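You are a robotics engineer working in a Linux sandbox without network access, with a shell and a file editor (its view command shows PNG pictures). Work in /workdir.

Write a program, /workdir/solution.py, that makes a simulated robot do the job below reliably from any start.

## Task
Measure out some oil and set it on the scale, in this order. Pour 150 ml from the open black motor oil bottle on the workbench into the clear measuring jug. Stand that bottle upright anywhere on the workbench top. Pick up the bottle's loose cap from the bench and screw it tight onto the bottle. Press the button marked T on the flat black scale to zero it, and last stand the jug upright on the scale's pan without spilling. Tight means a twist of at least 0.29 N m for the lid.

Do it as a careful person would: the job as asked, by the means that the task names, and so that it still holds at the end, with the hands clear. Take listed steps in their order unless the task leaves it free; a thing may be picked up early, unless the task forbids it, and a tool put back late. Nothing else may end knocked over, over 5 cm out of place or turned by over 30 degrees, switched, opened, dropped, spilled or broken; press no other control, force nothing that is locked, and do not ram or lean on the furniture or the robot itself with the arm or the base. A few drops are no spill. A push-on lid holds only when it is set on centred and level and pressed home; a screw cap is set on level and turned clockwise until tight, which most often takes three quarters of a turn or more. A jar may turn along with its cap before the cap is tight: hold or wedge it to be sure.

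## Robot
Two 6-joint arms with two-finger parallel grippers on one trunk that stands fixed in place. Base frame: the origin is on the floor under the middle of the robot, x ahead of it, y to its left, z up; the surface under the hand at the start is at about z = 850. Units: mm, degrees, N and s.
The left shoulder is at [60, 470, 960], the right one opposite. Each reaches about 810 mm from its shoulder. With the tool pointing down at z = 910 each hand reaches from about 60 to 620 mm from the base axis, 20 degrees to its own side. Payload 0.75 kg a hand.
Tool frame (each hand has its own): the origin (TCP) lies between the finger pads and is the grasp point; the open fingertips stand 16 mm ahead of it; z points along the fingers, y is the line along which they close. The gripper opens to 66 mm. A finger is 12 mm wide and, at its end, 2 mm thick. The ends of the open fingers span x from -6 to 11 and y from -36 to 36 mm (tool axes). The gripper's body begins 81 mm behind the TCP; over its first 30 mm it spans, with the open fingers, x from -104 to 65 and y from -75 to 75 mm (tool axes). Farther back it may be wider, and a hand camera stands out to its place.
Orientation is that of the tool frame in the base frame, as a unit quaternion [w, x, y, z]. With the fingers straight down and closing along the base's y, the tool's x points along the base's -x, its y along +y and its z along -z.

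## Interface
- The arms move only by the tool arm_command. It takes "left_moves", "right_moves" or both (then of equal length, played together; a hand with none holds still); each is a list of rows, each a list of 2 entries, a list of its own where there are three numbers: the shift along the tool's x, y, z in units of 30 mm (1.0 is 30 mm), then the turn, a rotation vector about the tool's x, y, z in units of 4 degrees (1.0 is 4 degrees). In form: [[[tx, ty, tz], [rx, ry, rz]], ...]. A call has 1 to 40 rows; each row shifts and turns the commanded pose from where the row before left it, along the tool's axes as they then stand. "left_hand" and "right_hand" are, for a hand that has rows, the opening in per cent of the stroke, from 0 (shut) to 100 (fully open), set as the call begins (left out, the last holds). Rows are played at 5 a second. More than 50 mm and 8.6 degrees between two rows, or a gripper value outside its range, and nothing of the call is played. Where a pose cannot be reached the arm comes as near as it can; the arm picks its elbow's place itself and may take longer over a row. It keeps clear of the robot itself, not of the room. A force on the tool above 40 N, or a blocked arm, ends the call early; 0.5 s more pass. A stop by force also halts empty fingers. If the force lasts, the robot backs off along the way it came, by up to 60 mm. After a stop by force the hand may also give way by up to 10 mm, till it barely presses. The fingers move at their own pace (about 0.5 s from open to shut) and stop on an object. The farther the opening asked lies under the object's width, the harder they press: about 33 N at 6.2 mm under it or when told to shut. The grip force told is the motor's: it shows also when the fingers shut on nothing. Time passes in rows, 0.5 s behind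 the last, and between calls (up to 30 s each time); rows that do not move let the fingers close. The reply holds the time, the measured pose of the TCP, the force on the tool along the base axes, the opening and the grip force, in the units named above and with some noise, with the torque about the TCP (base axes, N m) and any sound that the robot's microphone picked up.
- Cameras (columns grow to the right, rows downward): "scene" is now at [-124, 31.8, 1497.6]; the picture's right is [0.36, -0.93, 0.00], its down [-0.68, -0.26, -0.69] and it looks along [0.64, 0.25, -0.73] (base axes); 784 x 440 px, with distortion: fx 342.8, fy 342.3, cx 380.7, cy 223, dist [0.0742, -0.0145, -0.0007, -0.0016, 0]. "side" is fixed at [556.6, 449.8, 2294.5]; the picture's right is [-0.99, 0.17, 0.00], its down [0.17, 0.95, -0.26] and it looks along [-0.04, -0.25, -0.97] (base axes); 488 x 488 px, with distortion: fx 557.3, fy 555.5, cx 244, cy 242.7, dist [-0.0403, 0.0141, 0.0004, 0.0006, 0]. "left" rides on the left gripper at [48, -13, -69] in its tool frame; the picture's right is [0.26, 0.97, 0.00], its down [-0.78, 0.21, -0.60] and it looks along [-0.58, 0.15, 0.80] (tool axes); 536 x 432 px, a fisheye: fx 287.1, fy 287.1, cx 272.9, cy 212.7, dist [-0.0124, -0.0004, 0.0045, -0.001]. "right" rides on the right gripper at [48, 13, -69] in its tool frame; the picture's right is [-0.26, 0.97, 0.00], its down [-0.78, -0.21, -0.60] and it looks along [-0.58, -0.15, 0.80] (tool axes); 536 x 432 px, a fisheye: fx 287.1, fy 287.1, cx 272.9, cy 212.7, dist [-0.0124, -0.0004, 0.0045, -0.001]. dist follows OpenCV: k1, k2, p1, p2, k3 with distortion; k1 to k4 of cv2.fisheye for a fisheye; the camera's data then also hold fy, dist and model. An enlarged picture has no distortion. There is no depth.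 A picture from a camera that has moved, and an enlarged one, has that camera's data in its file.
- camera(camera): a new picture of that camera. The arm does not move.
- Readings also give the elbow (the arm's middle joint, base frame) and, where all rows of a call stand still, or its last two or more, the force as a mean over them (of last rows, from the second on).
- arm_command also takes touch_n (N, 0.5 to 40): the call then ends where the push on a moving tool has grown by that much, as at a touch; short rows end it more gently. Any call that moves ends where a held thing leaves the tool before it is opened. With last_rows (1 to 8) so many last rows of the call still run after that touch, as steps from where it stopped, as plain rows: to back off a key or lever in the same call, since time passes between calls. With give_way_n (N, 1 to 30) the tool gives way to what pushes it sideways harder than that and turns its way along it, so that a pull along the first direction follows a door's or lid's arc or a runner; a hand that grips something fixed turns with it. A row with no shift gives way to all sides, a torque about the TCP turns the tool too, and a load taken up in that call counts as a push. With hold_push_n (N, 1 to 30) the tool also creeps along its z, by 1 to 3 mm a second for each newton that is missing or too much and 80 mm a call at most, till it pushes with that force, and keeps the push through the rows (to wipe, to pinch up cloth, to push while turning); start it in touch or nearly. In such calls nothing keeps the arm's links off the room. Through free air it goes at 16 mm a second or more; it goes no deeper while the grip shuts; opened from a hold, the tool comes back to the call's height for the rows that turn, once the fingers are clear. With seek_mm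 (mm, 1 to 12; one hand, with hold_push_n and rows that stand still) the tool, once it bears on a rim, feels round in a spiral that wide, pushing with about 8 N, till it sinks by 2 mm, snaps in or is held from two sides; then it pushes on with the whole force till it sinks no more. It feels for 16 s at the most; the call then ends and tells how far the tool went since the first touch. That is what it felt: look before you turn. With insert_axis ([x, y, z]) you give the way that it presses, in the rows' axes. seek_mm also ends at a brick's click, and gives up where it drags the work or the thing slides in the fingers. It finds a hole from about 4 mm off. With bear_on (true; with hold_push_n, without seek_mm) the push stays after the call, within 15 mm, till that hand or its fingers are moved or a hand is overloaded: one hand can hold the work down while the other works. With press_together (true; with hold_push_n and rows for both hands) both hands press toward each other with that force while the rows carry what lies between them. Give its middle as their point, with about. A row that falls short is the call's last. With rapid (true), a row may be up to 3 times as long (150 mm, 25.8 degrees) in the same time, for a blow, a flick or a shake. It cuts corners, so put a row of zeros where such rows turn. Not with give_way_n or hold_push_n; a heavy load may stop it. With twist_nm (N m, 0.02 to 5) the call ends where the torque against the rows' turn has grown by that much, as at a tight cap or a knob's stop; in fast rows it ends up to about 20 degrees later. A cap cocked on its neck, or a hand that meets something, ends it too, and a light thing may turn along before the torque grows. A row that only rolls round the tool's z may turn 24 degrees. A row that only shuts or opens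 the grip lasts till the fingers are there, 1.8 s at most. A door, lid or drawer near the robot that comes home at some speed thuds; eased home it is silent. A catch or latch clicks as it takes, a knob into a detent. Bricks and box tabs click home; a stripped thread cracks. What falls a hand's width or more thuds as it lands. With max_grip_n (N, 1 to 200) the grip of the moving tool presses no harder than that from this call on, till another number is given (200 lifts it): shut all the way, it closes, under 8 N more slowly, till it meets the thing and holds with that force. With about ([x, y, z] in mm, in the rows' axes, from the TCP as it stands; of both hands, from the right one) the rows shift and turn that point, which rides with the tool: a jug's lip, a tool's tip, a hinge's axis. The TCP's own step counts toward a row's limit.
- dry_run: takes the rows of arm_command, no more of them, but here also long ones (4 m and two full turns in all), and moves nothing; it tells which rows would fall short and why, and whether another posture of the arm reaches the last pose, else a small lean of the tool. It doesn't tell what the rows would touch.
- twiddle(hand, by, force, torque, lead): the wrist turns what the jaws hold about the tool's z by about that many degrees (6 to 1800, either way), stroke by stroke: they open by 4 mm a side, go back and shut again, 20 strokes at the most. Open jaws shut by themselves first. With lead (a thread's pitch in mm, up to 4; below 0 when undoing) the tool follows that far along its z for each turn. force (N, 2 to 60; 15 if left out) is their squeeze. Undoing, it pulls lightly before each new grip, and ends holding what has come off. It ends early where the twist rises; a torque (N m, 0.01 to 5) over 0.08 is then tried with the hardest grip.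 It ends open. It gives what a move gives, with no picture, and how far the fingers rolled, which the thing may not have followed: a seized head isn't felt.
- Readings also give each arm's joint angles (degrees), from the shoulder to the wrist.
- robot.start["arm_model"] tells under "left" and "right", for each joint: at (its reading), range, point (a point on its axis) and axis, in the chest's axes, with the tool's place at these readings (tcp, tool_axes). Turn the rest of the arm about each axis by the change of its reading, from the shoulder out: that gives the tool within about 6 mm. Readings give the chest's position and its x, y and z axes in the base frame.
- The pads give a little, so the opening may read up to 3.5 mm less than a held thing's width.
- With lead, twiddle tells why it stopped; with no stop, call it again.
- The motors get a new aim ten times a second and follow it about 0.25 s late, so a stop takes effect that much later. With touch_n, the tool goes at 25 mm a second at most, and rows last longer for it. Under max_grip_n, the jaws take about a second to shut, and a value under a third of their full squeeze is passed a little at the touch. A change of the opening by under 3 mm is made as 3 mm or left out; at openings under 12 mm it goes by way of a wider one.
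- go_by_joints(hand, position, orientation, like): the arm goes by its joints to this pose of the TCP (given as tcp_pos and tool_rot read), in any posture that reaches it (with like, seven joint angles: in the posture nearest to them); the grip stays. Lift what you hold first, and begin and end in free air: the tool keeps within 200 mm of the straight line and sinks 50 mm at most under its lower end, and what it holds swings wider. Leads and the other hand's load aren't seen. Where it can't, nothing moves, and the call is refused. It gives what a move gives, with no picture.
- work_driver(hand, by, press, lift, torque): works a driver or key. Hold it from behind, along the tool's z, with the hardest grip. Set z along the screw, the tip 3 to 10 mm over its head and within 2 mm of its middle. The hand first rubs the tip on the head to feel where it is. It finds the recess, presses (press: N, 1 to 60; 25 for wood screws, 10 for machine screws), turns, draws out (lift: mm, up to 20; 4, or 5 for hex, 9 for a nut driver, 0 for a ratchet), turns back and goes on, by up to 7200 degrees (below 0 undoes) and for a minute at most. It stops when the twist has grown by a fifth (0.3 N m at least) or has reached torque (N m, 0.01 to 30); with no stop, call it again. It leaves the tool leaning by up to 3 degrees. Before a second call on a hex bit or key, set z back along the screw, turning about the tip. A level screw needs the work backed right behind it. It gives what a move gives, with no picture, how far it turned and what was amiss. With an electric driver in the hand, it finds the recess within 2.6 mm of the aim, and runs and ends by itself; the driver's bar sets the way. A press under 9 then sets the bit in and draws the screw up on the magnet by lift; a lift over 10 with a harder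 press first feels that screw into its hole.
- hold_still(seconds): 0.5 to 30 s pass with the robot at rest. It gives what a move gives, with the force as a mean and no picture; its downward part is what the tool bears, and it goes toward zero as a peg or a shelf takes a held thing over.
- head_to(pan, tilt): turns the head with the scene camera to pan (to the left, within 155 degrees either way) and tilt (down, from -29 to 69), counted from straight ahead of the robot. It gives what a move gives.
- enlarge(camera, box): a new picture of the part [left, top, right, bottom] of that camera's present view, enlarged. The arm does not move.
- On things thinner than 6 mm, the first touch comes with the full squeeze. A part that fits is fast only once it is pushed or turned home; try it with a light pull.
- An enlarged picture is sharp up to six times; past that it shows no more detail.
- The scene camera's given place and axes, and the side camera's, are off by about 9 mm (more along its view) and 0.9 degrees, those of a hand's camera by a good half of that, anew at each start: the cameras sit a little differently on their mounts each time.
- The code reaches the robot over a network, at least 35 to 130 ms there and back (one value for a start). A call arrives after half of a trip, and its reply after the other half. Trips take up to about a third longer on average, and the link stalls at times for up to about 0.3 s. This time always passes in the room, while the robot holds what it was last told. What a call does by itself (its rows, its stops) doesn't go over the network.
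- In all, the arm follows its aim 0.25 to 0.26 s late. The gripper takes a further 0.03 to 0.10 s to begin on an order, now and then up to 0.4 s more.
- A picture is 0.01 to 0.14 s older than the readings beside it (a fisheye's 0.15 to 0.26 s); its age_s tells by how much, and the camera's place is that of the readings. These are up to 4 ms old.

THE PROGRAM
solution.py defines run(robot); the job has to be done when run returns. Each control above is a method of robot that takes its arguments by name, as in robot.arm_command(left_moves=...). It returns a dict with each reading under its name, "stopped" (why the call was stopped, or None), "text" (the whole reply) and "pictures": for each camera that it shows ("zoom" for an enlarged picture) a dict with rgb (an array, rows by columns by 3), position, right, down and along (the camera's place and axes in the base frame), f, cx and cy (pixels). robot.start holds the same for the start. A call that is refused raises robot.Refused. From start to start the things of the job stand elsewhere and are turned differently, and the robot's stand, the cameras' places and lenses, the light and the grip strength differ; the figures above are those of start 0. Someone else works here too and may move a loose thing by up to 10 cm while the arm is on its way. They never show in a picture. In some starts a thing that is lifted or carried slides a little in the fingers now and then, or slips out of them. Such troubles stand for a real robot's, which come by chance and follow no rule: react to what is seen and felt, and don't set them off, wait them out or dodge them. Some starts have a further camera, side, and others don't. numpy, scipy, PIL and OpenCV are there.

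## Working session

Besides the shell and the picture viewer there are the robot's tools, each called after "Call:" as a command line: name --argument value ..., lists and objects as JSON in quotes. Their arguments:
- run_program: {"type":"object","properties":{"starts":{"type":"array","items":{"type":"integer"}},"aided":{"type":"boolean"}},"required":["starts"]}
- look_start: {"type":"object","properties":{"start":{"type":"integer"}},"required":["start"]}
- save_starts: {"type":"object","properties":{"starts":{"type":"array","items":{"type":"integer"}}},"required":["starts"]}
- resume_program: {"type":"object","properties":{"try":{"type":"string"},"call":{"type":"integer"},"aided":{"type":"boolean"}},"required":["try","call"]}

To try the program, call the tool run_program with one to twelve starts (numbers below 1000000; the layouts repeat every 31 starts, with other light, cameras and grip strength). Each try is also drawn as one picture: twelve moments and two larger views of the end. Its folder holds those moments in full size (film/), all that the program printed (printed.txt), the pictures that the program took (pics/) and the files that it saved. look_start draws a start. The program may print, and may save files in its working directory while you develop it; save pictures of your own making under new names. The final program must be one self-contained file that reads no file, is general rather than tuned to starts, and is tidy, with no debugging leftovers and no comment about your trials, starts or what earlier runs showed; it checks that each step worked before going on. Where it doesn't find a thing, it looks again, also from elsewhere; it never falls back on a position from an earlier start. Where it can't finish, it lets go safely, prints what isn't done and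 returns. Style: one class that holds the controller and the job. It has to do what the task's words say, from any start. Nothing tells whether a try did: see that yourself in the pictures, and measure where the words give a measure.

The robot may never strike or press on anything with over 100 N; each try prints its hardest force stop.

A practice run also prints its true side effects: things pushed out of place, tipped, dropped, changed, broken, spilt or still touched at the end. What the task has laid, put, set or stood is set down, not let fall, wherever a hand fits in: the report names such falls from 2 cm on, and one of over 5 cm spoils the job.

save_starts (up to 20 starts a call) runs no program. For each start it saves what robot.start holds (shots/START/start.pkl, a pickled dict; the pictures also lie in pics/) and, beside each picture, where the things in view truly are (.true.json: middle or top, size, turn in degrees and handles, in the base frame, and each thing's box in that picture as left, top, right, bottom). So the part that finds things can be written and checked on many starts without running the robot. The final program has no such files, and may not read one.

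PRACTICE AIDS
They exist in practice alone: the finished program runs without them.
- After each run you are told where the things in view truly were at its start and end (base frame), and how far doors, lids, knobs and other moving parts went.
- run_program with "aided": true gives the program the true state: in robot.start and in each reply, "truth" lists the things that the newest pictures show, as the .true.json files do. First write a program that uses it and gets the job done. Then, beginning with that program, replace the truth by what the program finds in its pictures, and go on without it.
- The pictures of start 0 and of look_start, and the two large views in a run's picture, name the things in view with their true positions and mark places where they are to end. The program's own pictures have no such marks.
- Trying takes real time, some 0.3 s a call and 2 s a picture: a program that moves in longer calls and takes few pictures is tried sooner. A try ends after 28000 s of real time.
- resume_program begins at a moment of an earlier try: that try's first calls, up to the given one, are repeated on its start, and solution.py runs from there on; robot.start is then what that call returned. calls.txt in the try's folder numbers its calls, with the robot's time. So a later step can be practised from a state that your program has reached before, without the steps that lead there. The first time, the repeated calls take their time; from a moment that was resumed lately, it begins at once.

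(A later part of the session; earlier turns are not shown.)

```bash
cd /workdir; cat src/40_things.py src/45_oil.py
```

```text
# ---------------------------------------------------------------- the things

def redness(rgb):
    rgb = blur(rgb, 0.8)
    return ((rgb[..., 0] - rgb[..., 1:].max(-1)) / (rgb.max(-1) + 25))[..., None]


def log_colours(rgb):
    return blur(np.log(rgb + 20.0), 0.8)


def contrast(full):
    return lambda rise: np.linalg.norm(rise, axis=-1) / full


def jug_edges():
    """A tapered beaker with its spout toward -x and a flat hook of a handle toward +x."""
    wall = lathe([(0.1, 0), (48, 0), (48.8, 1.5), (JUG_RADIUS, JUG_HEIGHT),
                  (JUG_RADIUS - 1.5, JUG_HEIGHT), (JUG_RADIUS - 1.7, JUG_HEIGHT - 3)], 96)
    angles = np.arange(96) * 360 / 96
    spout = np.clip(1 - np.abs(angles - 180) / 36, 0, 1) ** 1.6
    rise = np.clip((wall[..., 2] - 107) / (JUG_HEIGHT - 107), 0, 1) ** 2
    wall += 14.3 * (spout * rise)[..., None] * level(angles)
    path = np.insert(finer([(57, 133), (80, 132), (90, 125), (93, 112), (92, 70), (89, 34)], 3),
                     1, 0, axis=1)
    normals = np.cross([0, 1, 0], unit(np.gradient(path, axis=0)))
    around = level(np.arange(16) * 22.5)
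    handle = path[:, None] + 4.5 * around[:, :1] * normals[:, None] + 11 * around * [0, 1, 0]
    floor = lathe([(46.5, 1.5), (47, 2.5), (0.1, 2.5)], 96, 50)
    return np.concatenate([mesh_edges(part) for part in (wall, handle, floor)])


def scale_edges():
    """The rims of a flat slab, of its display and of its button, which lie toward -x."""
    def rim(length, width, corner, z, count):
        return rounded([(length - 4, z - 0.5, width - 4, 0.1), (length, z, width, corner),
                        (0.1, z, 0.1, 0.1)], count, 200)

    parts = (rim(110, 85, 20, PAN_Z, 240), rim(12, 30, 0.5, PAN_Z, 64) + DISPLAY * [1, 1, 0],
             rim(9, 9, 9, BUTTON[2], 24) + BUTTON * [1, 1, 0])
    return np.concatenate([mesh_edges(part) for part in parts])


def lit_display(shades):
    """Whether a scale is much brighter at its display than around it."""
    spots = DISPLAY + level_grid((-9, 9), (-27, 27), 0, 3.0)
    return np.median(shades(spots)) > 1.6 * np.median(shades(spots + [32, 0, 0]))


def black_body(shades):
    """Whether a bottle is much darker below its shoulder than the bench round its foot."""
    around = level(np.arange(0, 360, 5))[None]
    body = around * [40, 12, 0] + UP * np.arange(120, 160, 5)[:, None, None]
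    return np.percentile(shades(body), 30) < 0.8 * np.median(shades(around * [95, 70, 0]))


CAP_HEIGHT, CAP_TIGHT_Z = 22.0, 205.0
MOUTH_Z, MOUTH_RADIUS = 223.0, 16.6
JUG_HEIGHT, JUG_RADIUS = 145.0, 59.1
PAN_Z = 18.0
PAN, DISPLAY, BUTTON = np.array([[18, 0, PAN_Z], [-86, 0, PAN_Z], [-86, -55, PAN_Z + 3]])
THINGS = {
    "cap": {"edges": mesh_edges(lathe([(0.1, 0), (19.8, 0), (19.8, 1.5), (19.4, 2), (19.3, 20.3),
                                       (18, CAP_HEIGHT), (0.1, CAP_HEIGHT)], 48)),
            "image": redness, "strength": lambda rise: -rise[..., 0] / 0.12,
            "faint": 0.15, "period": 1, "enough": 0.45},
    "bottle": {"edges": mesh_edges(rounded(
        [(0.1, 0, 0.1, 0.1), (53, 0, 24, 15), (56.5, 2, 27, 17), (58.1, 6, 28.5, 18.5),
         (58.1, 135, 28.5, 18.5), (57.7, 148, 27.8, 18.5), (54.3, 158, 26.8, 19.5),
         (43, 170, 23.7, 19.3), (30.3, 182, 22, 18), (19, 192, 18.8, 17), (16.5, 198, 16.5, 16.5),
         (16.6, 210, 16.6, 16.6), (16.2, 210, 16.2, 16.2), (16.2, 207, 16.2, 16.2)], 96)),
        "image": log_colours, "strength": contrast(0.12), "faint": 0.08, "period": 180,
        "enough": 0.52, "looks": black_body},
    "jug": {"edges": jug_edges(), "image": log_colours, "strength": contrast(0.06),
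            "faint": 0.04, "period": 360, "enough": 0.46},
    "scale": {"edges": scale_edges(), "image": log_colours, "strength": contrast(0.12),
              "faint": 0.08, "period": 360, "enough": 0.45, "looks": lit_display}}
MOUTH = dict(THINGS["bottle"], edges=mesh_edges(lathe(
    [(16.7, 205), (16.7, 210), (16.3, 210), (16.3, 199), (22, 197)])))
GRIPS = {"cap": (62, (33, 43)), "bottle": (66, (28, 43)), "jug": (38, (0.3, 12))}  # open, shut
FLAT_SIDES = (52, 62)
SOLIDS = {"cap": [(-20, 20, 20, 0, 22, 20)],
          "bottle": [(-58.5, 58.5, 29, 0, 165, 15), (-45, 45, 25, 0, 182, 18),
                     (-30, 30, 22, 0, 194, 18), (-20, 20, 20, 0, 230, 20)],
          "jug": [(-60, 60, 60, 0, 145, 60), (-74, 0, 20, 110, 145, 15), (0, 101, 12, 25, 140, 3)],
          "scale": [(-110, 110, 85, 0, 21, 15)]}


def refit(name, cam, pose):
    """The pose of a standing thing close to a guess, and how well it fits; 1 is enough."""
    thing = THINGS[name]
    pose, share = fit_outline(cam, thing, pose, [8, 8, 0, 0, 0, 6 * (thing["period"] > 1)])
    shades = blur(cam["rgb"].max(-1), 1.0)
    if "looks" in thing and not thing["looks"](
            lambda points: sample(shades, project(cam, placed(pose, points)))):
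        share /= 2
    return pose, share / thing["enough"]


def locate(name, cam, guess, span=15.0):
    """Like refit, for a guess that is farther off and may be turned any way."""
    x, y, z = guess[0]
    found = search(cam, THINGS[name], (x - span, x + span), (y - span, y + span), 1.5, 1, z)
    return refit(name, cam, found[0]) if found else (guess, 0.0)


# ---------------------------------------------------------------- room to move

def box_points(low, high, step=14.0):
    """Points on the faces of a box."""
    axes = [np.linspace(a, b, int(np.ceil(abs(b - a) / step)) + 1) for a, b in zip(low, high)]
    points = np.stack(np.meshgrid(*axes), -1).reshape(-1, 3)
    return points[((points == low) | (points == high)).any(1)]


def hand_points(opening):
    """Points on the gripper's body and both fingers, in the tool's axes."""
    parts = [((-29, 6, -74), (31, 30, -45)), ((-19, 4, -45), (22, 24, -28)),
             ((-11, 2, -28), (15, 16, -8)), ((-6, 0, -8), (11, 6, 16))]
    finger = np.concatenate([box_points(*part) for part in parts]) + [0, opening / 2, 0]
    body = [((-22, -76, -101), (22, 76, -74)), ((-116, -24, -139), (-38, 24, -97)),
            ((20, -30, -96), (65, 30, -69)), ((-42, -42, -235), (42, 42, -101))]
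    return np.concatenate([finger, finger * [1, -1, 1]] + [box_points(*part) for part in body])


def solid_distance(pose, solid, points):
    """Distances to an upright block: its ends in x, half width, foot, top and corner radius."""
    start, end, width, foot, top, corner = solid
    d = (np.abs(local(pose, points) - [(start + end) / 2, 0, (foot + top) / 2])
         - [(end - start) / 2 - corner, width - corner, (top - foot) / 2])
    side = np.linalg.norm(np.maximum(d[:, :2], 0), axis=1) + np.minimum(d[:, :2].max(1), 0) - corner
    return (np.hypot(np.maximum(side, 0), np.maximum(d[:, 2], 0))
            + np.minimum(np.maximum(side, d[:, 2]), 0))


@functools.cache
def thing_points(name):
    """Points all over a thing, in its own axes."""
    points = THINGS[name]["edges"][:, 0]
    return points[np.unique((points / 12).round(), axis=0, return_index=True)[1]]


def pour_pose(way, tilt):
    """The bottle, rolled to its right by this tilt, on a way that ends with its lip over the jug."""
    jug, heading, lift = way
    axes = turn([0, 0, heading]) @ turn([tilt, 0, 0])
    heights = np.array([263, 261, 229, 188, 180]) + lift * np.array([1, 0.8, 0.45, 0.22, 0])
    lip = (jug + level(heading + 90) * np.interp(tilt, [0, 30, 55], [180, 102, 24])
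           + UP * np.interp(tilt, [0, 30, 55, 80, 100], heights))
    return lip - axes @ [0, -MOUTH_RADIUS, MOUTH_Z], axes


SIDE_GRASP = np.array([-5.0, 0.0, 110.0]), tool_axes(0, 90)
HOLD_GRASP = np.array([-22.0, 0.0, 120.0]), tool_axes(0, 90)
HOLD_LOOK = np.array([-75.0, 0.0, 245.0]), HOLD_GRASP[1]
FINGERTIP = np.array([2.5, 0.0, 16.0])
SAFE_Z, HOVER = BENCH_Z + 295, 52.0
OPEN_HAND = hand_points(66)
HAND_WITH_BOTTLE = np.concatenate([OPEN_HAND, local(SIDE_GRASP, thing_points("bottle"))])


def neck_grasps(radial):
    """Grips on the bottle's neck, for an arm that comes along this heading in the bottle's axes."""
    return [(UP * (216 - 0.04 * lean), tool_axes(radial + aside, lean))
            for lean in (0, 15, 30, 45) for aside in (0, -30, 30, -60, 60)]


def cap_grasps(radial, leans=(0,)):
    return [(UP * (2 + level(lean) @ [16, 11, 0]), tool_axes(radial + aside, lean))
            for lean in leans for aside in sorted(range(-160, 161, 20), key=abs)]


def rim_grasps(radial):
    """Pinches on the jug's wall, well away from its handle and its spout."""
    grasps = []
    for lean, aside, side in itertools.product((0, 20, 32, 42),
                                               (0, 20, -20, 40, -40, 60, -60, 90, -90), (1, -1)):
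        around = radial + aside + 90 * side
        if 32 < abs(wrap(around)) < 135:
            depth = 13 - 0.003 * lean ** 2
            axes = turn(4 * level(around + 90)) @ tool_axes(radial + aside, lean)
            grasps.append((level(around) * (JUG_RADIUS - 0.8 - 0.07 * depth)
                           + UP * (JUG_HEIGHT - depth), axes))
    return grasps


# ---------------------------------------------------------------- the oil in the jug

JUG_FLOOR, JUG_BORE, JUG_FLARE = 4.5, 47.1, 0.0718


def yellowness(cam, points):
    colour = np.log(sample(cam["rgb"].astype(np.float32), project(cam, points)) + 8.0)
    return (colour[..., 0] + colour[..., 1]) / 2 - colour[..., 2]


def jug_tints(cam, jug):
    """How yellow the jug's floor is, and its far wall at each tenth of a mm of height."""
    floor = jug + UP * JUG_FLOOR + (level(np.arange(0, 360, 6))
                                    * 42 * np.sqrt(np.linspace(0.02, 1, 20))[:, None, None])
    heights = np.arange(0, 60, 0.1)[:, None, None]
    wall = (jug + UP * heights + (JUG_BORE + JUG_FLARE * heights)
            * level(bearing(jug - cam["p"]) + np.arange(-50, 50)))
    return yellowness(cam, floor), yellowness(cam, wall)


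def jug_volume(height):
    """The ml that the jug holds up to this height over its foot."""
    top, bottom = JUG_BORE + JUG_FLARE * height, JUG_BORE + JUG_FLARE * JUG_FLOOR
    return np.pi * (top ** 3 - bottom ** 3) / (3000 * JUG_FLARE)


def oil_volume(tints, empty):
    """The ml in the jug, by how far up its far wall it is yellower than when it was empty."""
    puddle = 20.0 * float(np.mean(tints[0] - empty[0] > 0.1))
    profile = np.sort(tints[1] - empty[1], axis=1)[:, 20:80].mean(1)
    means = np.convolve(profile, np.ones(20) / 20, "valid")
    edge = np.argmax(means[:-20] - 1.3 * means[20:])
    if puddle < 4 or means[edge] < 0.035:
        return puddle
    return max(float(jug_volume(0.1 * (edge + 19.5))), puddle)
```

```bash
cd /workdir; cat src/50_control.py src/55_world.py
```

```text
class OilJob:
    """The robot's controller and the job."""

    def __init__(self, robot):
        self.robot = robot
        self.state = dict(robot.start)
        self.arms = {hand: arm_of(robot.start, hand) for hand in HANDS}
        self.errors = {hand: np.zeros(17) for hand in HANDS}
        self.loads = {hand: np.zeros(6) for hand in HANDS}
        self.head_error = np.zeros(6)
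        self.matched = []
        self.overview = self.tiles = self.grid = self.chart = self.chart_error = None
        self.strip, self.fixtures, self.things = None, [], {}
        self.held = {}
        self.empty_jug, self.oil_ml, self.poured = None, 0.0, False

    # ------------------------------------------------------------ readings and moves

    def call(self, name, **arguments):
        reply = getattr(self.robot, name)(**arguments)
        self.state.update(reply)
        return reply

    def joints(self, hand):
        return np.array(self.state[hand + "_joint angles"], float)[JOINTS]

    def read_pose(self, hand):
        w, x, y, z = self.state[hand + "_tool_rot"]
        return (np.array(self.state[hand + "_tcp_pos"], float),
                Rotation.from_quat([x, y, z, w]).as_matrix())

    def pose(self, hand):
        """Where the tool truly is."""
        return corrected(self.arms[hand], self.joints(hand), self.errors[hand],
                         self.read_pose(hand))

    def torques(self, hand):
        return joint_torques(self.arms[hand], self.joints(hand),
                             self.state[hand + "_contact_force"], self.state[hand + "_moment"])

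    def aim(self, hand, pose, like):
        """The joint readings at which the tool truly has this pose, or nearly so at full stretch."""
        arm, errors = self.arms[hand], self.errors[hand]
        place, axes = relative(arm_foot(arm, errors), pose)
        reach = place - axes[:, 2] * arm["tool"] - arm["shoulder"]
        beyond = np.clip(np.linalg.norm(reach) + 8 - arm["upper"] - arm["fore"], 0, 25)
        joints = arm_joints(arm, (place - beyond * unit(reach), axes), like)
        if joints is None:
            raise RuntimeError(f"a pose is out of the {hand} arm's reach")
        return joints - errors[:6]

    def joint_path(self, hand, poses, speed, spin):
        """Joint readings, a row apart, from here through true poses at mm and degrees a second."""
        here = self.pose(hand)
        path = [self.aim(hand, here, self.joints(hand))]
        for pose in poses:
            distance, angle = gap(here, pose)
            count = int(max(1, np.ceil(5 * distance / speed), np.ceil(5 * angle / spin)))
            for i in range(1, count + 1):
                path.append(self.aim(hand, blend(here, pose, i / count), path[-1]))
            here = pose

    def rows_for(self, hand, commands):
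        """The rows that lead from the first of these commanded joint angles through the others."""
        rows, poses = [], [arm_chain(self.arms[hand], joints)[2:] for joints in commands]
        for before, after in zip(poses, poses[1:]):
            distance, angle = gap(before, after)
            stops = [blend(before, after, share)
                     for share in np.linspace(0, 1, int(max(distance / 48, angle / 8.3)) + 2)]
            rows += [[(shift / 30).tolist(), (turn_vector(axes) / 4).tolist()]
                     for shift, axes in map(relative, stops, stops[1:])]
        return rows

    def note_sliding(self, hand, travel):
        """Learn what the joints bear apart from friction, from those that have just slid."""
        friction = joint_friction(self.arms[hand], self.joints(hand))
        self.loads[hand] = np.where(np.abs(travel) > 0.8, self.torques(hand)
                                    + np.sign(travel) * friction, self.loads[hand])

    def play(self, hand, rows, **options):
        """Play rows; returns why they were stopped, or None."""
        for first in range(0, len(rows), 40):
            reply = self.call("arm_command", **{hand + "_moves": rows[first:first + 40]}, **options)
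            if "left the tool" in (reply["stopped"] or ""):
                raise RuntimeError(f"the {self.held.pop(hand, ['load'])[0]} slipped from the hand")
            if reply["stopped"]:
                return reply["stopped"]
        return None

    def move(self, hand, *poses, speed=120.0, spin=30.0, push=0.0):
        """Move through true poses, leading each joint by its friction and by a downward push."""
        arm, path = self.arms[hand], self.joint_path(hand, poses, speed, spin)
        torque, travel = self.torques(hand), np.zeros(6)
        friction = joint_friction(arm, path[0])
        load = np.clip(self.loads[hand], torque - friction, torque + friction)
        commands = [path[0] - GIVE * torque]
        for joints, step in zip(path[1:], np.diff(path, axis=0)):
            friction = joint_friction(arm, joints)
            torque = np.clip(torque - 20 * friction * step, load - friction, load + friction)
            travel = np.where(travel * step > 0, travel + step, step)
            commands.append(joints - GIVE * torque)
        commands -= np.outer(np.linspace(0, push, len(path)),
                             GIVE * joint_torques(arm, path[-1], UP, 0 * UP))
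        stopped = self.play(hand, self.rows_for(hand, commands))
        self.note_sliding(hand, travel * (np.abs(self.joints(hand) - path[-1]) < 0.6))
        return stopped

    def roll(self, hand, angle, step, **options):
        """Turn the wrist's last joint alone, by up to this many degrees a row."""
        count = int(np.ceil(abs(angle) / step))
        return self.play(hand, [[[0.0, 0.0, 0.0], [0.0, 0.0, angle / count / 4]]
                                for _ in range(count)], **options)

    def relax(self, hand):
        """Stop pressing on what the hand touches, and stay there."""
        self.play(hand, self.rows_for(hand, self.joints(hand) - GIVE * np.linspace(
            self.torques(hand), self.loads[hand], 4)))

    def settle(self, hand, pose, within):
        """Take up what the joints' friction has left of a move."""
        for _ in range(5):
            distance, angle = gap(self.pose(hand), pose)
            if (distance < within and angle < 0.5 * within) or self.move(hand, pose, speed=40.0):
                return

    def go(self, hand, *poses, within=2.5, **pace):
        """Move through free air and come to rest at the last pose."""
        stopped = self.move(hand, *poses, **pace)
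        if stopped:
            raise RuntimeError(f"the {hand} arm was stopped on its way: {stopped}")
        self.settle(hand, poses[-1], within)

    def set_joints(self, hand, joints, splits=3):
        """Go to these joint readings, by way of higher postures between if that is refused."""
        arm, before = self.arms[hand], self.joints(hand)
        position, axes = arm_chain(arm, joints)[2:]
        x, y, z, w = Rotation.from_matrix(axes).as_quat().tolist()
        try:
            reply = self.call("go_by_joints", hand=hand, position=position.tolist(),
                              orientation=[w, x, y, z], like=np.insert(joints, 2, 0.0).tolist())
        except self.robot.Refused:
            if not splits:
                raise
            halfway = (before + joints) / 2
            halfway[1] = min(before[1], joints[1])
            while arm_chain(arm, halfway)[2][2] < SAFE_Z + 25 and halfway[1] > -45:
                halfway[1] -= 2
            for stop in (halfway, joints):
                self.set_joints(hand, stop, splits - 1)
            return
        if reply["stopped"]:
            raise RuntimeError(f"the {hand} arm was stopped on its way: {reply['stopped']}")
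        self.note_sliding(hand, self.joints(hand) - before)

    def swing(self, hand, pose):
        """Go to a pose by the joints, high over the bench, into the unflipped wrist posture."""
        self.set_joints(hand, self.aim(hand, pose, None))

    def grip(self, hand, opening, rows=4, **options):
        """Set the opening in mm; returns the opening that the fingers got to."""
        self.play(hand, [STILL] * rows, **{hand + "_hand": min(100.0, opening / 0.66)}, **options)
        return self.state[hand + "_opening"]

    def polar_pose(self, hand, outward, radius, z, heading=0.0, lean=0.0, roll=0.0):
        """A pose given from the shoulder; angles count toward the arm's own side."""
        shoulder = self.arms[hand]["shoulder"]
        side = np.sign(shoulder[1])
        return (at_height(shoulder + level(side * outward) * radius, z),
                tool_axes(side * (outward + heading), lean, side * roll))

    def park(self, hand):
        self.swing(hand, self.polar_pose(hand, 35, 260, BENCH_Z + 350))

    # ------------------------------------------------------------ pictures

    def look(self):
        """A new overview from the head camera."""
        self.overview = camera_of(self.call("camera", camera="scene")["pictures"]["scene"])
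        return shifted(self.overview, self.head_error)

    def enlarge_raw(self, pixel, half):
        rows, columns = self.overview["rgb"].shape[:2]
        wide = half * columns / rows
        u, v = np.clip(pixel[0], wide, columns - wide), np.clip(pixel[1], half, rows - half)
        box = [int(round(x)) for x in (u - wide, v - half, u + wide, v + half)]
        return camera_of(self.call("enlarge", camera="scene", box=box)["pictures"]["zoom"])

    def enlarge(self, points, margin=10):
        """An enlarged picture from the head camera that holds these points."""
        uv = project(shifted(self.overview, self.head_error), np.reshape(points, (-1, 3)))
        low, high = uv.min(0), uv.max(0)
        rows, columns = self.overview["rgb"].shape[:2]
        half = max((high - low) * [rows / columns, 1]) / 2 + margin
        half = np.clip(half, rows / 12, rows / 2)
        return shifted(self.enlarge_raw((low + high) / 2, half), self.head_error)

    def hand_picture(self, hand):
        self.call("hold_still", seconds=0.5)
        return camera_of(self.call("camera", camera=hand)["pictures"][hand])

    def hand_view(self, hand, raw):
        return hand_camera(self.arms[hand], self.joints(hand), self.errors[hand], raw)

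    # ------------------------------------------------------------ calibration

    def chart_bench(self):
        """Photograph the blue strip of the bench and keep the pattern of its paint."""
        coarse = level_grid((150, 800), (-700, 800), BENCH_Z, 5.0)
        image, seen = drape([self.look()], coarse)
        blue = blueness(blur(image, 1.0))
        paint = (blue > 0.4 * np.percentile(blue[seen], 90)) & seen
        paint = cv2.morphologyEx(paint.astype(np.uint8), cv2.MORPH_OPEN, disc(13))
        if paint.sum() < 2000:
            raise RuntimeError("the workbench is not in view")
        middle = np.median(coarse[paint > 0][:, 0])
        self.tiles = [self.enlarge_raw(project(self.overview, [middle, y, BENCH_Z]), 66)
                      for y in (330, 100, -130, -360, -590, 560)]
        self.grid = level_grid((middle - 220, middle + 220), (-720, 720), BENCH_Z)
        self.draw_chart()

    def draw_chart(self):
        tiles = [shifted(tile, self.head_error) for tile in self.tiles]
        self.chart = paint_pattern(*drape(tiles, self.grid))[0]
        self.chart_error = self.head_error.copy()

    def match_picture(self, hand, raw):
        """Match a hand picture to the bench's chart and keep the matches for the calibration."""
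        cam = self.hand_view(hand, raw)
        near = np.abs(self.grid[0, :, 1] - cam["p"][1]) < 520
        found = register(cam, self.grid[:, near], np.ascontiguousarray(self.chart[:, near]))
        if found is None:
            return False
        sights, targets = found
        head = shifted(self.overview, self.chart_error)
        self.matched.append({"hand": hand, "joints": self.joints(hand), "cam": raw,
                             "sights": sights, "head": unit(targets - head["p"]) @ head["R"],
                             "weights": match_weights(cam, sights, targets)})
        return True

    def match_misfit(self, match, head_error, errors):
        head = shifted(self.overview, head_error)
        cam = hand_camera(self.arms[match["hand"]], match["joints"], errors, match["cam"])
        targets = meet_level(head["p"], match["head"] @ head["R"].T, BENCH_Z)
        return match["weights"] @ bench_misfit(cam, match["sights"], targets)

    def solve_calibration(self):
        """Fit the head camera's, the joints' and the mounts' errors to all matches."""
        arm_spread = [0.8, 0.8, 0.8, 2.5, 2, 2.5, 4, 4, 3, 0.3, 0.3, 5, 5, 6, 0.4, 0.4, 0.4]
        spread = np.r_[9, 9, 9, 0.7, 0.7, 0.7, arm_spread, arm_spread]
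        place = {"left": np.s_[6:23], "right": np.s_[23:40]}

        def parts(x):
            return [self.match_misfit(m, x[:6], x[place[m["hand"]]]) for m in self.matched]

        x = np.r_[self.head_error, self.errors["left"], self.errors["right"]]
        while self.matched:
            x = least_squares(lambda x: np.concatenate(parts(x) + [x / spread]), x,
                              x_scale=spread, max_nfev=12).x
            badness = [np.sqrt(np.mean(part ** 2)) for part in parts(x)]
            if max(badness) < 2.0:
                break
            del self.matched[int(np.argmax(badness))]
        self.head_error = x[:6]
        self.errors = {hand: x[place[hand]] for hand in HANDS}

    def calibrate(self):
        """Let both hand cameras see the bench from several postures, high above the things."""
        self.call("head_to", pan=6.0, tilt=47.0)
        for hand in HANDS:
            self.park(hand)
        self.chart_bench()
        postures = [(-35, 350, 0, 0, 0), (-35, 370, 0, 0, 85), (-30, 400, 0, 0, -85),
                    (-50, 470, -10, 25, 0), (-25, 330, -55, 35, 0), (-35, 520, 0, 80, 150),
                    (-5, 400, 0, 10, 140), (-45, 430, 35, 35, -120), (-15, 450, -35, 70, -140)]
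        for hand in HANDS:
            for outward, radius, heading, lean, roll in postures:
                z = BENCH_Z + 290 + 0.7 * lean
                self.swing(hand, self.polar_pose(hand, outward, radius, z, heading, lean, roll))
                self.match_picture(hand, self.hand_picture(hand))
            self.park(hand)
        self.solve_calibration()
        for hand in HANDS:
            if sum(match["hand"] == hand for match in self.matched) < 4:
                raise RuntimeError(f"the {hand} hand camera could not be matched to the bench")
        self.draw_chart()

    # ------------------------------------------------------------ the things on the bench

    def survey_bench(self):
        """Find the front and back of the blue strip, the clutter behind it and the vice."""
        cam = self.look()
        grid = level_grid((100, 850), (-450, 900), BENCH_Z, 3.0)
        image, seen = drape([cam], grid)
        blue = blueness(blur(image, 1.0))
        share = ((blue > 0.4 * np.percentile(blue[seen], 90)) & seen).mean(1)
        sums = np.r_[0, np.cumsum(share)]
        rows = np.arange(10, len(share) - 100)
        filled = (sums[rows + 100] - sums[rows]) / 100
        sudden = (sums[rows + 10] - 2 * sums[rows] + sums[rows - 10]) / 10
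        back = float(grid[rows[np.argmax(filled + 0.3 * sudden)], 0, 0])
        self.strip = (back - 265, back)
        self.fixtures = [(standing([back, 0]), (15, 900, 2000, 0, 75, 0)),
                         (standing([back, 0]), (150, 900, 2000, 0, 450, 0))]
        red = (redness(image)[..., 0] > 0.2) & seen & (grid[..., 0] < back)
        red = cv2.morphologyEx(red.astype(np.uint8), cv2.MORPH_OPEN, disc(3))
        count, labels, stats, _ = cv2.connectedComponentsWithStats(red)
        for label in range(1, count):
            if stats[label, cv2.CC_STAT_AREA] > 1000:
                spots = grid[labels == label]
                edge = spots[:, 1].min()
                far = spots[spots[:, 1] < edge + 25, 0].max()
                self.fixtures += [(standing([far, edge + 200]), (-170, 5, 200, 0, 22, 0)),
                                  (standing([far, edge + 200]), (-330, 5, 175, 0, 95, 0))]

    def zoom_on(self, name, pose, margin=10):
        """An enlarged picture of a thing, with the points of the arms and the bottle before it."""
        cam = self.enlarge(placed(pose, thing_points(name)), margin)
        parts = [self.swept(hand, [self.joints(hand) + self.errors[hand][:6]],
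                            hand_points(self.state[hand + "_opening"])) for hand in HANDS]
        bottle = self.bottle_pose()
        if name != "bottle" and bottle is not None and np.ptp(
                [bottle[0][:2], pose[0][:2]], axis=0).max() > 20:
            parts.append(placed(bottle, thing_points("bottle")))
        blockers = np.concatenate(parts)
        return dict(cam, blockers=blockers[in_view(cam, project(cam, blockers), -20)])

    def bottle_pose(self):
        for hand, (name, _) in self.held.items():
            if name == "bottle":
                return self.held_pose(hand)
        return self.things.get("bottle")

    def find_with_head(self, name):
        x_range = (self.strip[0] - 10, self.strip[1] + 40)
        guesses = search(self.look(), THINGS[name], x_range, (-600, 700), 5.0, 4)
        return [locate(name, self.zoom_on(name, guess), guess) for guess in guesses]

    def find_with_hand(self, name, hand, outward):
        self.swing(hand, self.polar_pose(hand, outward, 400, BENCH_Z + 290))
        cam = self.hand_view(hand, self.hand_picture(hand))
        self.park(hand)
        x_range, y = (self.strip[0] - 10, self.strip[1] + 40), cam["p"][1]
        guesses = search(cam, THINGS[name], x_range, (y - 250, y + 250), 4.0, 4)
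        return [locate(name, cam, guess) for guess in guesses]

    def look_again(self, name):
        """Refit a thing from the head; None if it is not seen where it was."""
        known = self.things[name]
        pose, fit = refit(name, self.zoom_on(name, known), known)
        return pose if fit >= 0.9 and gap(pose, known)[0] < 9 else None

    def find(self, name):
        """Find a thing: where it last was, else from the head, and failing that from the hands."""
        pose = self.look_again(name) if name in self.things else None
        looks = [lambda: self.find_with_head(name)] * 2
        looks += [lambda h=hand, o=outward: self.find_with_hand(name, h, o)
                  for hand in HANDS if hand not in self.held for outward in (-50, -20, 10)]
        while pose is None:
            if not looks:
                raise RuntimeError(f"the {name} was not found")
            best, fit = max(looks.pop(0)(), key=lambda entry: entry[1], default=(None, 0.0))
            pose = best if fit >= 1 else None
        self.things[name] = pose
        return pose

    def refresh(self, *names):
        """Bring the places of standing things up to date, as far as the head can see them."""
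        for name in names:
            pose = self.look_again(name)
            if pose is None:
                pose, fit = max(self.find_with_head(name), key=lambda entry: entry[1])
                if fit < 1:
                    continue
            self.things[name] = pose

    def look_down_at(self, name, hand):
        """Make sure of a thing that a hand is over, and refit it from that hand if it can."""
        from_head = self.look_again(name)
        known = from_head or self.things[name]
        pose, fit = refit(name, self.hand_view(hand, self.hand_picture(hand)), known)
        if fit < (0.8 if from_head else 1.15) or gap(pose, known)[0] > 7:
            pose = from_head
        if pose is None:
            raise RuntimeError(f"the {name} is no longer where it was")
        self.things[name] = pose
        return pose

    def room(self, points, ignore=()):
        """The least distance from these points to the bench, its fixtures and the things."""
        blocks = self.fixtures + [(pose, solid) for name, pose in self.things.items()
                                  if name not in ignore for solid in SOLIDS[name]]
        gaps = [solid_distance(pose, solid, points).min() for pose, solid in blocks]
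        return min(gaps + ([] if "bench" in ignore else [points[:, 2].min() - BENCH_Z]))
```

```bash
cd /workdir; cat src/57_plan.py src/60_handling.py
```

```text
    # ------------------------------------------------------------ thinking moves through

    @contextlib.contextmanager
    def supposing(self, **places):
        """Think for a while as if things stood in other places."""
        present, self.things = self.things, {**self.things, **places}
        try:
            yield
        finally:
            self.things = present

    def follow(self, hand, poses, joints):
        """The joint angles along straight moves through poses, or None where they break off."""
        arm, path = self.arms[hand], [joints]
        here = arm_chain(arm, joints)[2:]
        for pose in poses:
            distance, angle = gap(here, pose)
            count = int(max(distance / 25, angle / 8)) + 1
            for i in range(1, count + 1):
                joints = arm_joints(arm, blend(here, pose, i / count), path[-1])
                if joints is None or np.abs(joints - path[-1]).max() > 45:
                    return None
                path.append(joints)
            here = pose

    def ease(self, hand, path):
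        """How well joint angles keep from their ends and from a straight wrist; 1 is enough."""
        if path is None:
            return -9.0
        low, high = self.arms[hand]["range"].T
        return float(min((path - low).min() / 10, (high - path).min() / 10,
                         (np.abs(path[:, 4]).min() - 8) / 10, (160 - path[:, 2].max()) / 10,
                         (path[:, 2].min() - 15) / 15))

    def swept(self, hand, path, tool_points):
        """Points of the forearm and of what rides on the tool, along joint angles."""
        parts = []
        for joints in path:
            elbow, wrist, *tool = arm_chain(self.arms[hand], joints)
            side = unit(np.cross(wrist - elbow, UP))
            under = unit(np.cross(wrist - elbow, side))
            parts += [placed(tool, tool_points)]
            parts += [np.linspace(elbow, wrist, 16) + 38 * v for v in (side, -side, under, -under)]
        return np.concatenate(parts)

    def rate(self, hand, path, tool_points, ignore=()):
        """Rate a path by its joints and its distance from things; 1 is enough."""
        ease = self.ease(hand, path)
        if ease < 0.5:
            return ease
        return min(ease, self.room(self.swept(hand, path, tool_points), ignore) / 15)

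    def rate_sight(self, path):
        """Rate how well the pouring arm keeps out of the head's view of the oil; 1 is enough."""
        eye = self.overview["p"]
        oil = meet_level(eye, self.things["jug"][0] + 15 * UP - eye, BENCH_Z)
        hidden = meet_level(eye, self.swept("left", path, HAND_WITH_BOTTLE) - eye, BENCH_Z)
        return (np.linalg.norm(hidden - oil, axis=1).min() - 55) / 15

    def pour_ways(self):
        """The ways to tip the bottle over the jug, rated and with the best first."""
        rated = []
        for lift in (0, 55, 125):
            for heading in (-40, -25, -55, -10, -70):
                way = self.things["jug"][0], heading, lift
                poses = [compose(pour_pose(way, tilt), SIDE_GRASP) for tilt in (0, 30, 55, 80, 110)]
                joints = arm_joints(self.arms["left"], poses[0])
                if joints is not None and joints[4] < 0:
                    path = self.follow("left", poses, joints)
                    rating = self.rate("left", path, HAND_WITH_BOTTLE, ["bottle"])
                    if rating > 0:
                        rated.append((min(rating, self.rate_sight(path[len(path) // 2:])), way))
        return sorted(rated, key=lambda entry: -min(entry[0], 1.0))

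    def choose_way(self, ways, joints):
        """The best of the ways for a bottle that is held at these joint angles, with its rating."""
        best = -9.0, None
        for rating, way in ways:
            if min(rating, 1.0) > max(best[0], 0.3):
                start = compose(pour_pose(way, 0), SIDE_GRASP)
                place, axes = arm_chain(self.arms["left"], joints)[2:]
                path = self.follow("left", [(at_height(place, start[0][2]), axes), start], joints)
                rating = min(rating, self.rate("left", path, HAND_WITH_BOTTLE, ["bottle"]))
                if rating > best[0] and path is not None and path[-1, 4] < 0:
                    best = rating, way
        return best

    def rate_side_grasp(self, bottle, ways):
        """Rate taking a bottle that stands like this from the side and pouring from it."""
        grasp = compose(bottle, SIDE_GRASP)
        joints = arm_joints(self.arms["left"], raised(grasp, 170))
        if joints is None or abs(joints[3]) > 50 or joints[4] > 0:
            return -9.0
        down = self.follow("left", [grasp, raised(grasp, 40)], joints)
        rating = self.rate("left", down, OPEN_HAND, ["bottle"])
        return rating if rating < 0.5 else min(rating, self.choose_way(ways, down[-1])[0])

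    def rate_place(self, bottle):
        """Rate a place for the bottle by the room that it leaves and by the reach to its mouth."""
        points = placed(bottle, thing_points("bottle"))
        reach = np.linalg.norm((bottle[0] - self.arms["left"]["shoulder"])[:2])
        rating = min(self.room(points, ["bottle", "bench"]) / 25, (490 - reach) / 20,
                     (points[:, 0].min() - self.strip[0]) / 10)
        if "cap" not in self.things:
            return rating
        return min(rating, np.linalg.norm((points - self.things["cap"][0])[:, :2], axis=1).min() / 70)

    def rate_hold(self, bottle):
        """Rate a place for capping, where the right hand has to hold the bottle from the side."""
        rating = self.rate_place(bottle)
        grasp = compose(bottle, HOLD_GRASP)
        joints = arm_joints(self.arms["right"], raised(grasp, 135))
        if joints is None or rating < 0.5:
            return min(rating, 0.0)
        path = self.follow("right", [grasp], joints)
        return min(rating, self.rate("right", path, OPEN_HAND, ["bottle"]))

    def bottle_places(self):
        """Poses of the bottle that point at the left shoulder, rated and with the best first."""
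        shoulder = self.arms["left"]["shoulder"]
        poses = [standing(shoulder + level(angle) * reach, angle + askew)
                 for askew in (0, -12, 12) for reach in (440, 420, 460, 400)
                 for angle in range(-70, 25, 3)]
        return sorted([(min(self.rate_place(pose), 1.5), pose) for pose in poses],
                      key=lambda entry: -round(entry[0], 1))

    def place_for_pouring(self, ways):
        """A pose from which the bottle can be poured and in which its cap can be set on."""
        for pose in either_way(self.things["bottle"]):
            if min(self.rate_place(pose), self.rate_side_grasp(pose, ways)) >= 0.8:
                return pose
        best = 0.4, None
        for rating, pose in self.bottle_places():
            if min(rating, 0.95) > best[0]:
                best = max(best, (min(rating, self.rate_side_grasp(pose, ways)), pose),
                           key=lambda entry: entry[0])
        return best[1]

    def place_clear_of(self, name):
        """A pose of the bottle in which its cap can be set on, well away from another thing."""
        poses = [pose for pose in [self.things["bottle"]] if self.rate_place(pose) >= 0.4]
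        poses += [pose for rating, pose in self.bottle_places() if rating >= 0.7]
        return max(poses, key=lambda pose: min(gap(pose, self.things[name])[0], 220), default=None)

    def place_for_tightening(self):
        """A pose of the bottle that both hands reach and that leaves the jug its way to the pan."""
        left, right = (self.arms[hand]["shoulder"] for hand in HANDS)
        spots = [left + level(angle) * reach for reach in (440, 455, 468, 415, 390, 365)
                 for angle in range(-66, -24, 2)]
        poses = [standing(spot, bearing(spot - right) + askew)
                 for askew in (0, 15, -15, 30, -30, 45) for spot in spots]
        rated = [(self.rate_hold(pose) + 0.7, pose) for pose in either_way(self.things["bottle"])]
        rated += [(min(self.rate_hold(pose), 1.3), pose) for pose in poses]
        for rating, pose in sorted(rated, key=lambda entry: -round(entry[0], 1))[:6]:
            with self.supposing(bottle=pose):
                if self.rate_hold(pose) >= 0.65 and self.jug_choice([self.pan()]) is not None:
                    return pose
        return None

    def pan(self):
        return placed(self.things["scale"], PAN)

    def radial(self, hand, pose):
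        """The heading from a shoulder to a standing thing, in that thing's axes."""
        return bearing(pose[0] - self.arms[hand]["shoulder"]) - heading_of(pose)

    def way_down(self, hand, pose, ignore=(), tool_points=OPEN_HAND):
        """The best way down to a pose from above all things: rating, top pose and end joints."""
        arm, best = self.arms[hand], (-9.0, None, None)
        inward = unit(at_height(arm["shoulder"] - pose[0], 0))
        for back in (0, 40, 80, 120, 170):
            top = at_height(pose[0] + back * inward, max(SAFE_Z, pose[0][2])), pose[1]
            joints = arm_joints(arm, top)
            path = None if joints is None else self.follow(hand, [pose], joints)
            rating = self.rate(hand, path, tool_points, ignore)
            if rating > best[0] + 0.1:
                best = rating, top, path[-1]
            if rating >= 1.2:
                break
        return best

    def rate_grasp(self, name, hand, grasp, stops):
        """Rate coming down on a thing, taking it through these poses and leaving it at the last."""
        poses = [compose(pose, grasp) for pose in
                 (raised(stops[0], HOVER), *stops, raised(stops[-1], HOVER))]
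        joints = arm_joints(self.arms[hand], poses[0])
        path = None if joints is None else self.follow(hand, poses[1:], joints)
        rating = self.rate(hand, path, OPEN_HAND, [name, "bench", "scale"])
        if rating < 0.6:
            return rating
        return min(rating, (path[:, 2].min() - 15) / 25, self.way_down(hand, poses[0], [name])[0])

    def choose_grasp(self, name, options):
        """The first good one, or else the best, of options made of a hand, a grasp and a goal."""
        @functools.cache
        def route(x, y, z, heading):
            goal = standing([x, y], heading, z)
            return [goal] if name == "cap" else [start, *self.carry_path(name, goal), goal]

        start, best = self.things[name], (0.6, None)
        for hand, grasp, goal in options:
            rating = self.rate_grasp(name, hand, grasp, [start])
            if goal is not None and rating > best[0]:
                stops = route(*goal[0], heading_of(goal))
                rating = min(rating, self.rate_grasp(name, hand, grasp, stops))
            best = max(best, (rating, (hand, grasp, goal)), key=lambda entry: entry[0])
            if best[0] >= 1.2:
                break
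        return best[1]

    def carry_path(self, name, goal):
        """Poses that take a standing thing to a goal as low as the things between them allow."""
        start, best = self.things[name], (-np.inf, None)
        across = np.cross(UP, unit(goal[0] - start[0] + 1e-6))
        for lift, aside in itertools.product((18, 42, 80, 125, 170), (0, 50, -50, 100, -100)):
            middle = blend(start, goal, 0.5)
            top = max(start[0][2], goal[0][2]) + lift
            poses = [(at_height(place, top), axes) for place, axes in
                     (start, (middle[0] + aside * across, middle[1]), goal)]
            stops = [blend(a, b, share) for a, b in zip(poses, poses[1:])
                     for share in np.linspace(0, 1, 8)]
            rooms = [self.room(placed(pose, thing_points(name)), [name, "bench"]) for pose in stops]
            spare = min(rooms) - min(18.0, rooms[0] - 2, rooms[-1] - 2)
            best = max(best, (spare, poses), key=lambda entry: entry[0])
            if spare >= 0:
                break
        return best[1]

    def free_spots(self, name, radius):
        """Places on the blue strip with this much room round them, the nearest to a thing first."""
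        spots = level_grid((self.strip[0] + 35, self.strip[1] - 40), (-560, 650), BENCH_Z, 30.0)
        spots = [spot for spot in spots.reshape(-1, 3)
                 if self.room(spot + UP * np.c_[[15, 80, 140]], [name, "bench"]) > radius]
        return sorted(spots, key=lambda spot: np.linalg.norm(spot - self.things[name][0]))

    # ------------------------------------------------------------ taking and setting down

    def come_down(self, hand, pose, ignore=()):
        """Swing over a pose, high above the things, and go down to it."""
        rating, top, _ = self.way_down(hand, pose, ignore)
        if rating < 0.3:
            raise RuntimeError(f"the {hand} hand has no free way down")
        self.swing(hand, top)
        self.go(hand, pose, within=3.0)

    def rise(self, hand):
        """Go straight up as far as the arm can, and on to a height above all things."""
        pose, joints = self.pose(hand), self.joints(hand)
        least = min(0.6, self.ease(hand, joints[None]) - 0.1)
        for clear in np.arange(SAFE_Z - pose[0][2], 10, -15):
            if self.ease(hand, self.follow(hand, [raised(pose, clear)], joints)) > least:
                self.move(hand, raised(pose, min(clear, 25)), speed=40.0)
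                self.move(hand, raised(pose, clear), speed=80.0)
                break
        top = self.way_down(hand, self.pose(hand))[1]
        if top is not None and self.pose(hand)[0][2] < SAFE_Z - 15:
            self.move(hand, top)

    def descend(self, hand, goal, heights):
        """Come down on a pose in corrected stretches; the soft arm stays back where it is met."""
        for height in heights:
            stop = raised(goal, height)
            self.move(hand, stop, speed=40.0)
            if (1.5 if height == 0 else 3.5) < gap(self.pose(hand), stop)[0] < 9:
                self.move(hand, stop, speed=40.0)
            if gap(self.pose(hand), stop)[0] > 6:
                raise RuntimeError(f"something is in the {hand} hand's way")

    def shut_on(self, name, hand, widths=None):
        """Shut the fingers on a thing, and check that they stop at its width."""
        least, most = widths or GRIPS[name][1]
        if not least < self.grip(hand, 0, 6) < most:
            raise RuntimeError(f"the fingers did not close on the {name} as they should")

    def take(self, name, hand, grasp):
        """Grip a standing thing from above, after a look at it from close by."""
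        self.grip(hand, GRIPS[name][0], 1)
        self.come_down(hand, raised(compose(self.things[name], grasp), HOVER), [name])
        at = compose(self.look_down_at(name, hand), grasp)
        self.go(hand, raised(at, 35), speed=50.0, within=1.5)
        self.descend(hand, at, (23, 11, 0))
        self.shut_on(name, hand)
        self.held[hand] = name, relative(self.pose(hand), self.things[name])

    def held_pose(self, hand):
        return compose(self.pose(hand), self.held[hand][1])

    def holding_at(self, hand, pose):
        """The tool's pose that gives the held thing this pose."""
        return compose(pose, inverse(self.held[hand][1]))

    def check_held(self, hand):
        """See from the head how the held thing has slid or swivelled between the pads."""
        (name, lie), tool = self.held[hand], self.pose(hand)
        cam = self.zoom_on(name, self.held_pose(hand))
        edges = THINGS[name]["edges"] @ lie[1].T
        edges[:, 0] += lie[0]
        guesses = [raised(tool, -drop) for drop in (0, 7, 14)]
        guesses += [nudged(tool, np.array([0, 0, 0, 0, angle, 0])) for angle in (-7, 7)]
        fits = [fit_outline(cam, dict(THINGS[name], edges=edges), guess, [4, 1.5, 4, 1.5, 3, 1.5])
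                for guess in guesses]
        pose, share = max(fits, key=lambda fit: fit[1] + 0.04 * (fit is fits[0]))
        if share < 0.7 * THINGS[name]["enough"]:
            raise RuntimeError(f"the {name} is not seen in the hand")
        self.held[hand] = name, relative(tool, compose(pose, lie))

    def set_down(self, hand, goal):
        """Lower the held thing, which hangs just over its goal, till it stands, and let go."""
        name = self.held[hand][0]
        for _ in range(3):
            if name != "cap":
                self.check_held(hand)
            self.go(hand, self.holding_at(hand, raised(goal, 8)), speed=25.0)
            for depth in (4, 8, 12):
                self.move(hand, self.holding_at(hand, raised(goal, -depth)), speed=12.0)
                height = self.held_pose(hand)[0][2] - goal[0][2]
                if height > 3.5 - depth:
                    break
            if height < 6:
                break
        else:
            raise RuntimeError(f"the {name} could not be set down")
        self.things[name] = standing(self.held_pose(hand)[0], heading_of(goal), goal[0][2])
        self.let_go(hand)

    def let_go(self, hand):
        self.relax(hand)
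        self.grip(hand, 30 if self.state[hand + "_opening"] < 10 else 66)
        self.held.pop(hand, None)

    def carry(self, hand, goal):
        """Take the held thing upright to just over its goal: the cap over the top, others low."""
        name = self.held[hand][0]
        if name == "cap":
            self.rise(hand)
            self.come_down(hand, self.holding_at(hand, raised(goal, 20)), [name])
            return
        poses = self.carry_path(name, goal)
        for _ in range(2):
            self.go(hand, self.holding_at(hand, poses[0]), speed=40.0, within=4.0)
            self.check_held(hand)
            if self.held_pose(hand)[0][2] > self.things[name][0][2] + 6:
                break
        else:
            raise RuntimeError(f"the {name} did not come up with the hand")
        self.go(hand, *[self.holding_at(hand, pose) for pose in poses], speed=70.0, spin=20.0,
                within=4.0)

    def put_back(self, hand):
        """Stand the held thing where it was taken from, or near there if that place is taken."""
        name = self.held[hand][0]
        self.refresh(*[other for other in self.things if other != name])
        home = self.things[name]
        if self.room(placed(home, thing_points(name)), [name, "bench"]) < 3:
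            home = standing(next(iter(self.free_spots(name, 75)), home[0]), heading_of(home))
        if name == "cap":
            self.carry(hand, home)
        else:
            low = self.holding_at(hand, raised(home, 20))
            self.go(hand, raised(low, max(self.held_pose(hand)[0][2] - home[0][2] - 20, 0)), low,
                    speed=70.0, spin=20.0, within=4.0)
        self.set_down(hand, home)

    def shift(self, name, choice):
        """Take a standing thing to another place with the chosen hand and grasp."""
        if choice is None:
            raise RuntimeError(f"the {name} is out of reach")
        hand, grasp, goal = choice
        self.take(name, hand, grasp)
        self.carry(hand, goal)
        self.set_down(hand, goal)
        self.rise(hand)
        self.park(hand)
        self.find(name)

    def bottle_options(self, goal):
        """Hands, grips on the neck and goals for standing the bottle either way round at a goal."""
        bottle = self.things["bottle"]
        goals = sorted(either_way(goal), key=lambda end: gap(bottle, end)[1])
        return [(hand, grasp, end) for hand in HANDS
                for grasp in neck_grasps(self.radial(hand, bottle)) for end in goals]

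    def jug_choice(self, places):
        """A hand, a pinch and a goal for taking the jug to one of these places, or None."""
        jug, options = self.things["jug"], []
        for place, more, hand in itertools.product(places, (0, 40, -40), HANDS):
            swing = self.radial(hand, (place, jug[1])) - self.radial(hand, jug)
            goal = standing(place, heading_of(jug) + swing + more, place[2])
            if self.room(placed(goal, thing_points("jug")), ["jug", "bench", "scale"]) > 15:
                options += [(hand, grasp, goal) for grasp in rim_grasps(self.radial(hand, jug))]
        return self.choose_grasp("jug", sorted(options, key=lambda entry: -round(tilt_of(entry[1]))))

    def cap_choice(self):
        """How the left hand can take the cap from straight above, or None."""
        grasps = cap_grasps(self.radial("left", self.things["cap"]))
        return self.choose_grasp("cap", itertools.product(["left"], grasps, [None]))

    def cap_options(self):
        """Hands, grips and goals that take the cap to where it can be had from straight above."""
        def handy(goal):
            with self.supposing(cap=goal):
                return self.cap_choice() is not None

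        goals = filter(handy, map(standing, self.free_spots("cap", 60)))
        for goal in itertools.islice(goals, 12):
            for hand in HANDS:
                for grasp in cap_grasps(self.radial(hand, self.things["cap"]), (30, 45, 0)):
                    yield hand, grasp, goal

    def put_jug_at(self, places):
        """Shift the jug to one of these places, after moving the bottle if it hems the jug in."""
        choice = self.jug_choice(places)
        if choice is None and gap(self.things["bottle"], self.things["jug"])[0] < 200:
            self.put_bottle_at(self.place_clear_of("jug"))
            choice = self.jug_choice(places)
        self.shift("jug", choice)

    def put_jug_beside_scale(self, side):
        """Stand the jug to the scale's left (1) or right (-1), at the back, unless it is there."""
        place = at_height([self.strip[1] - 90, self.things["scale"][0][1] + side * 170], BENCH_Z)
        if np.linalg.norm(self.things["jug"][0] - place) > 30:
            self.put_jug_at([place, place + [-18, side * 12, 0]])

    def put_bottle_at(self, place):
        """Shift the bottle to a place unless it is there, and count its ends as they are there."""
        if place is None:
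            raise RuntimeError("there is no free place to work with the bottle")
        if gap(self.things["bottle"], place)[0] > 0:
            self.shift("bottle", self.choose_grasp("bottle", self.bottle_options(place)))
        self.things["bottle"] = min(either_way(self.things["bottle"]),
                                    key=lambda pose: gap(pose, place)[1])
```

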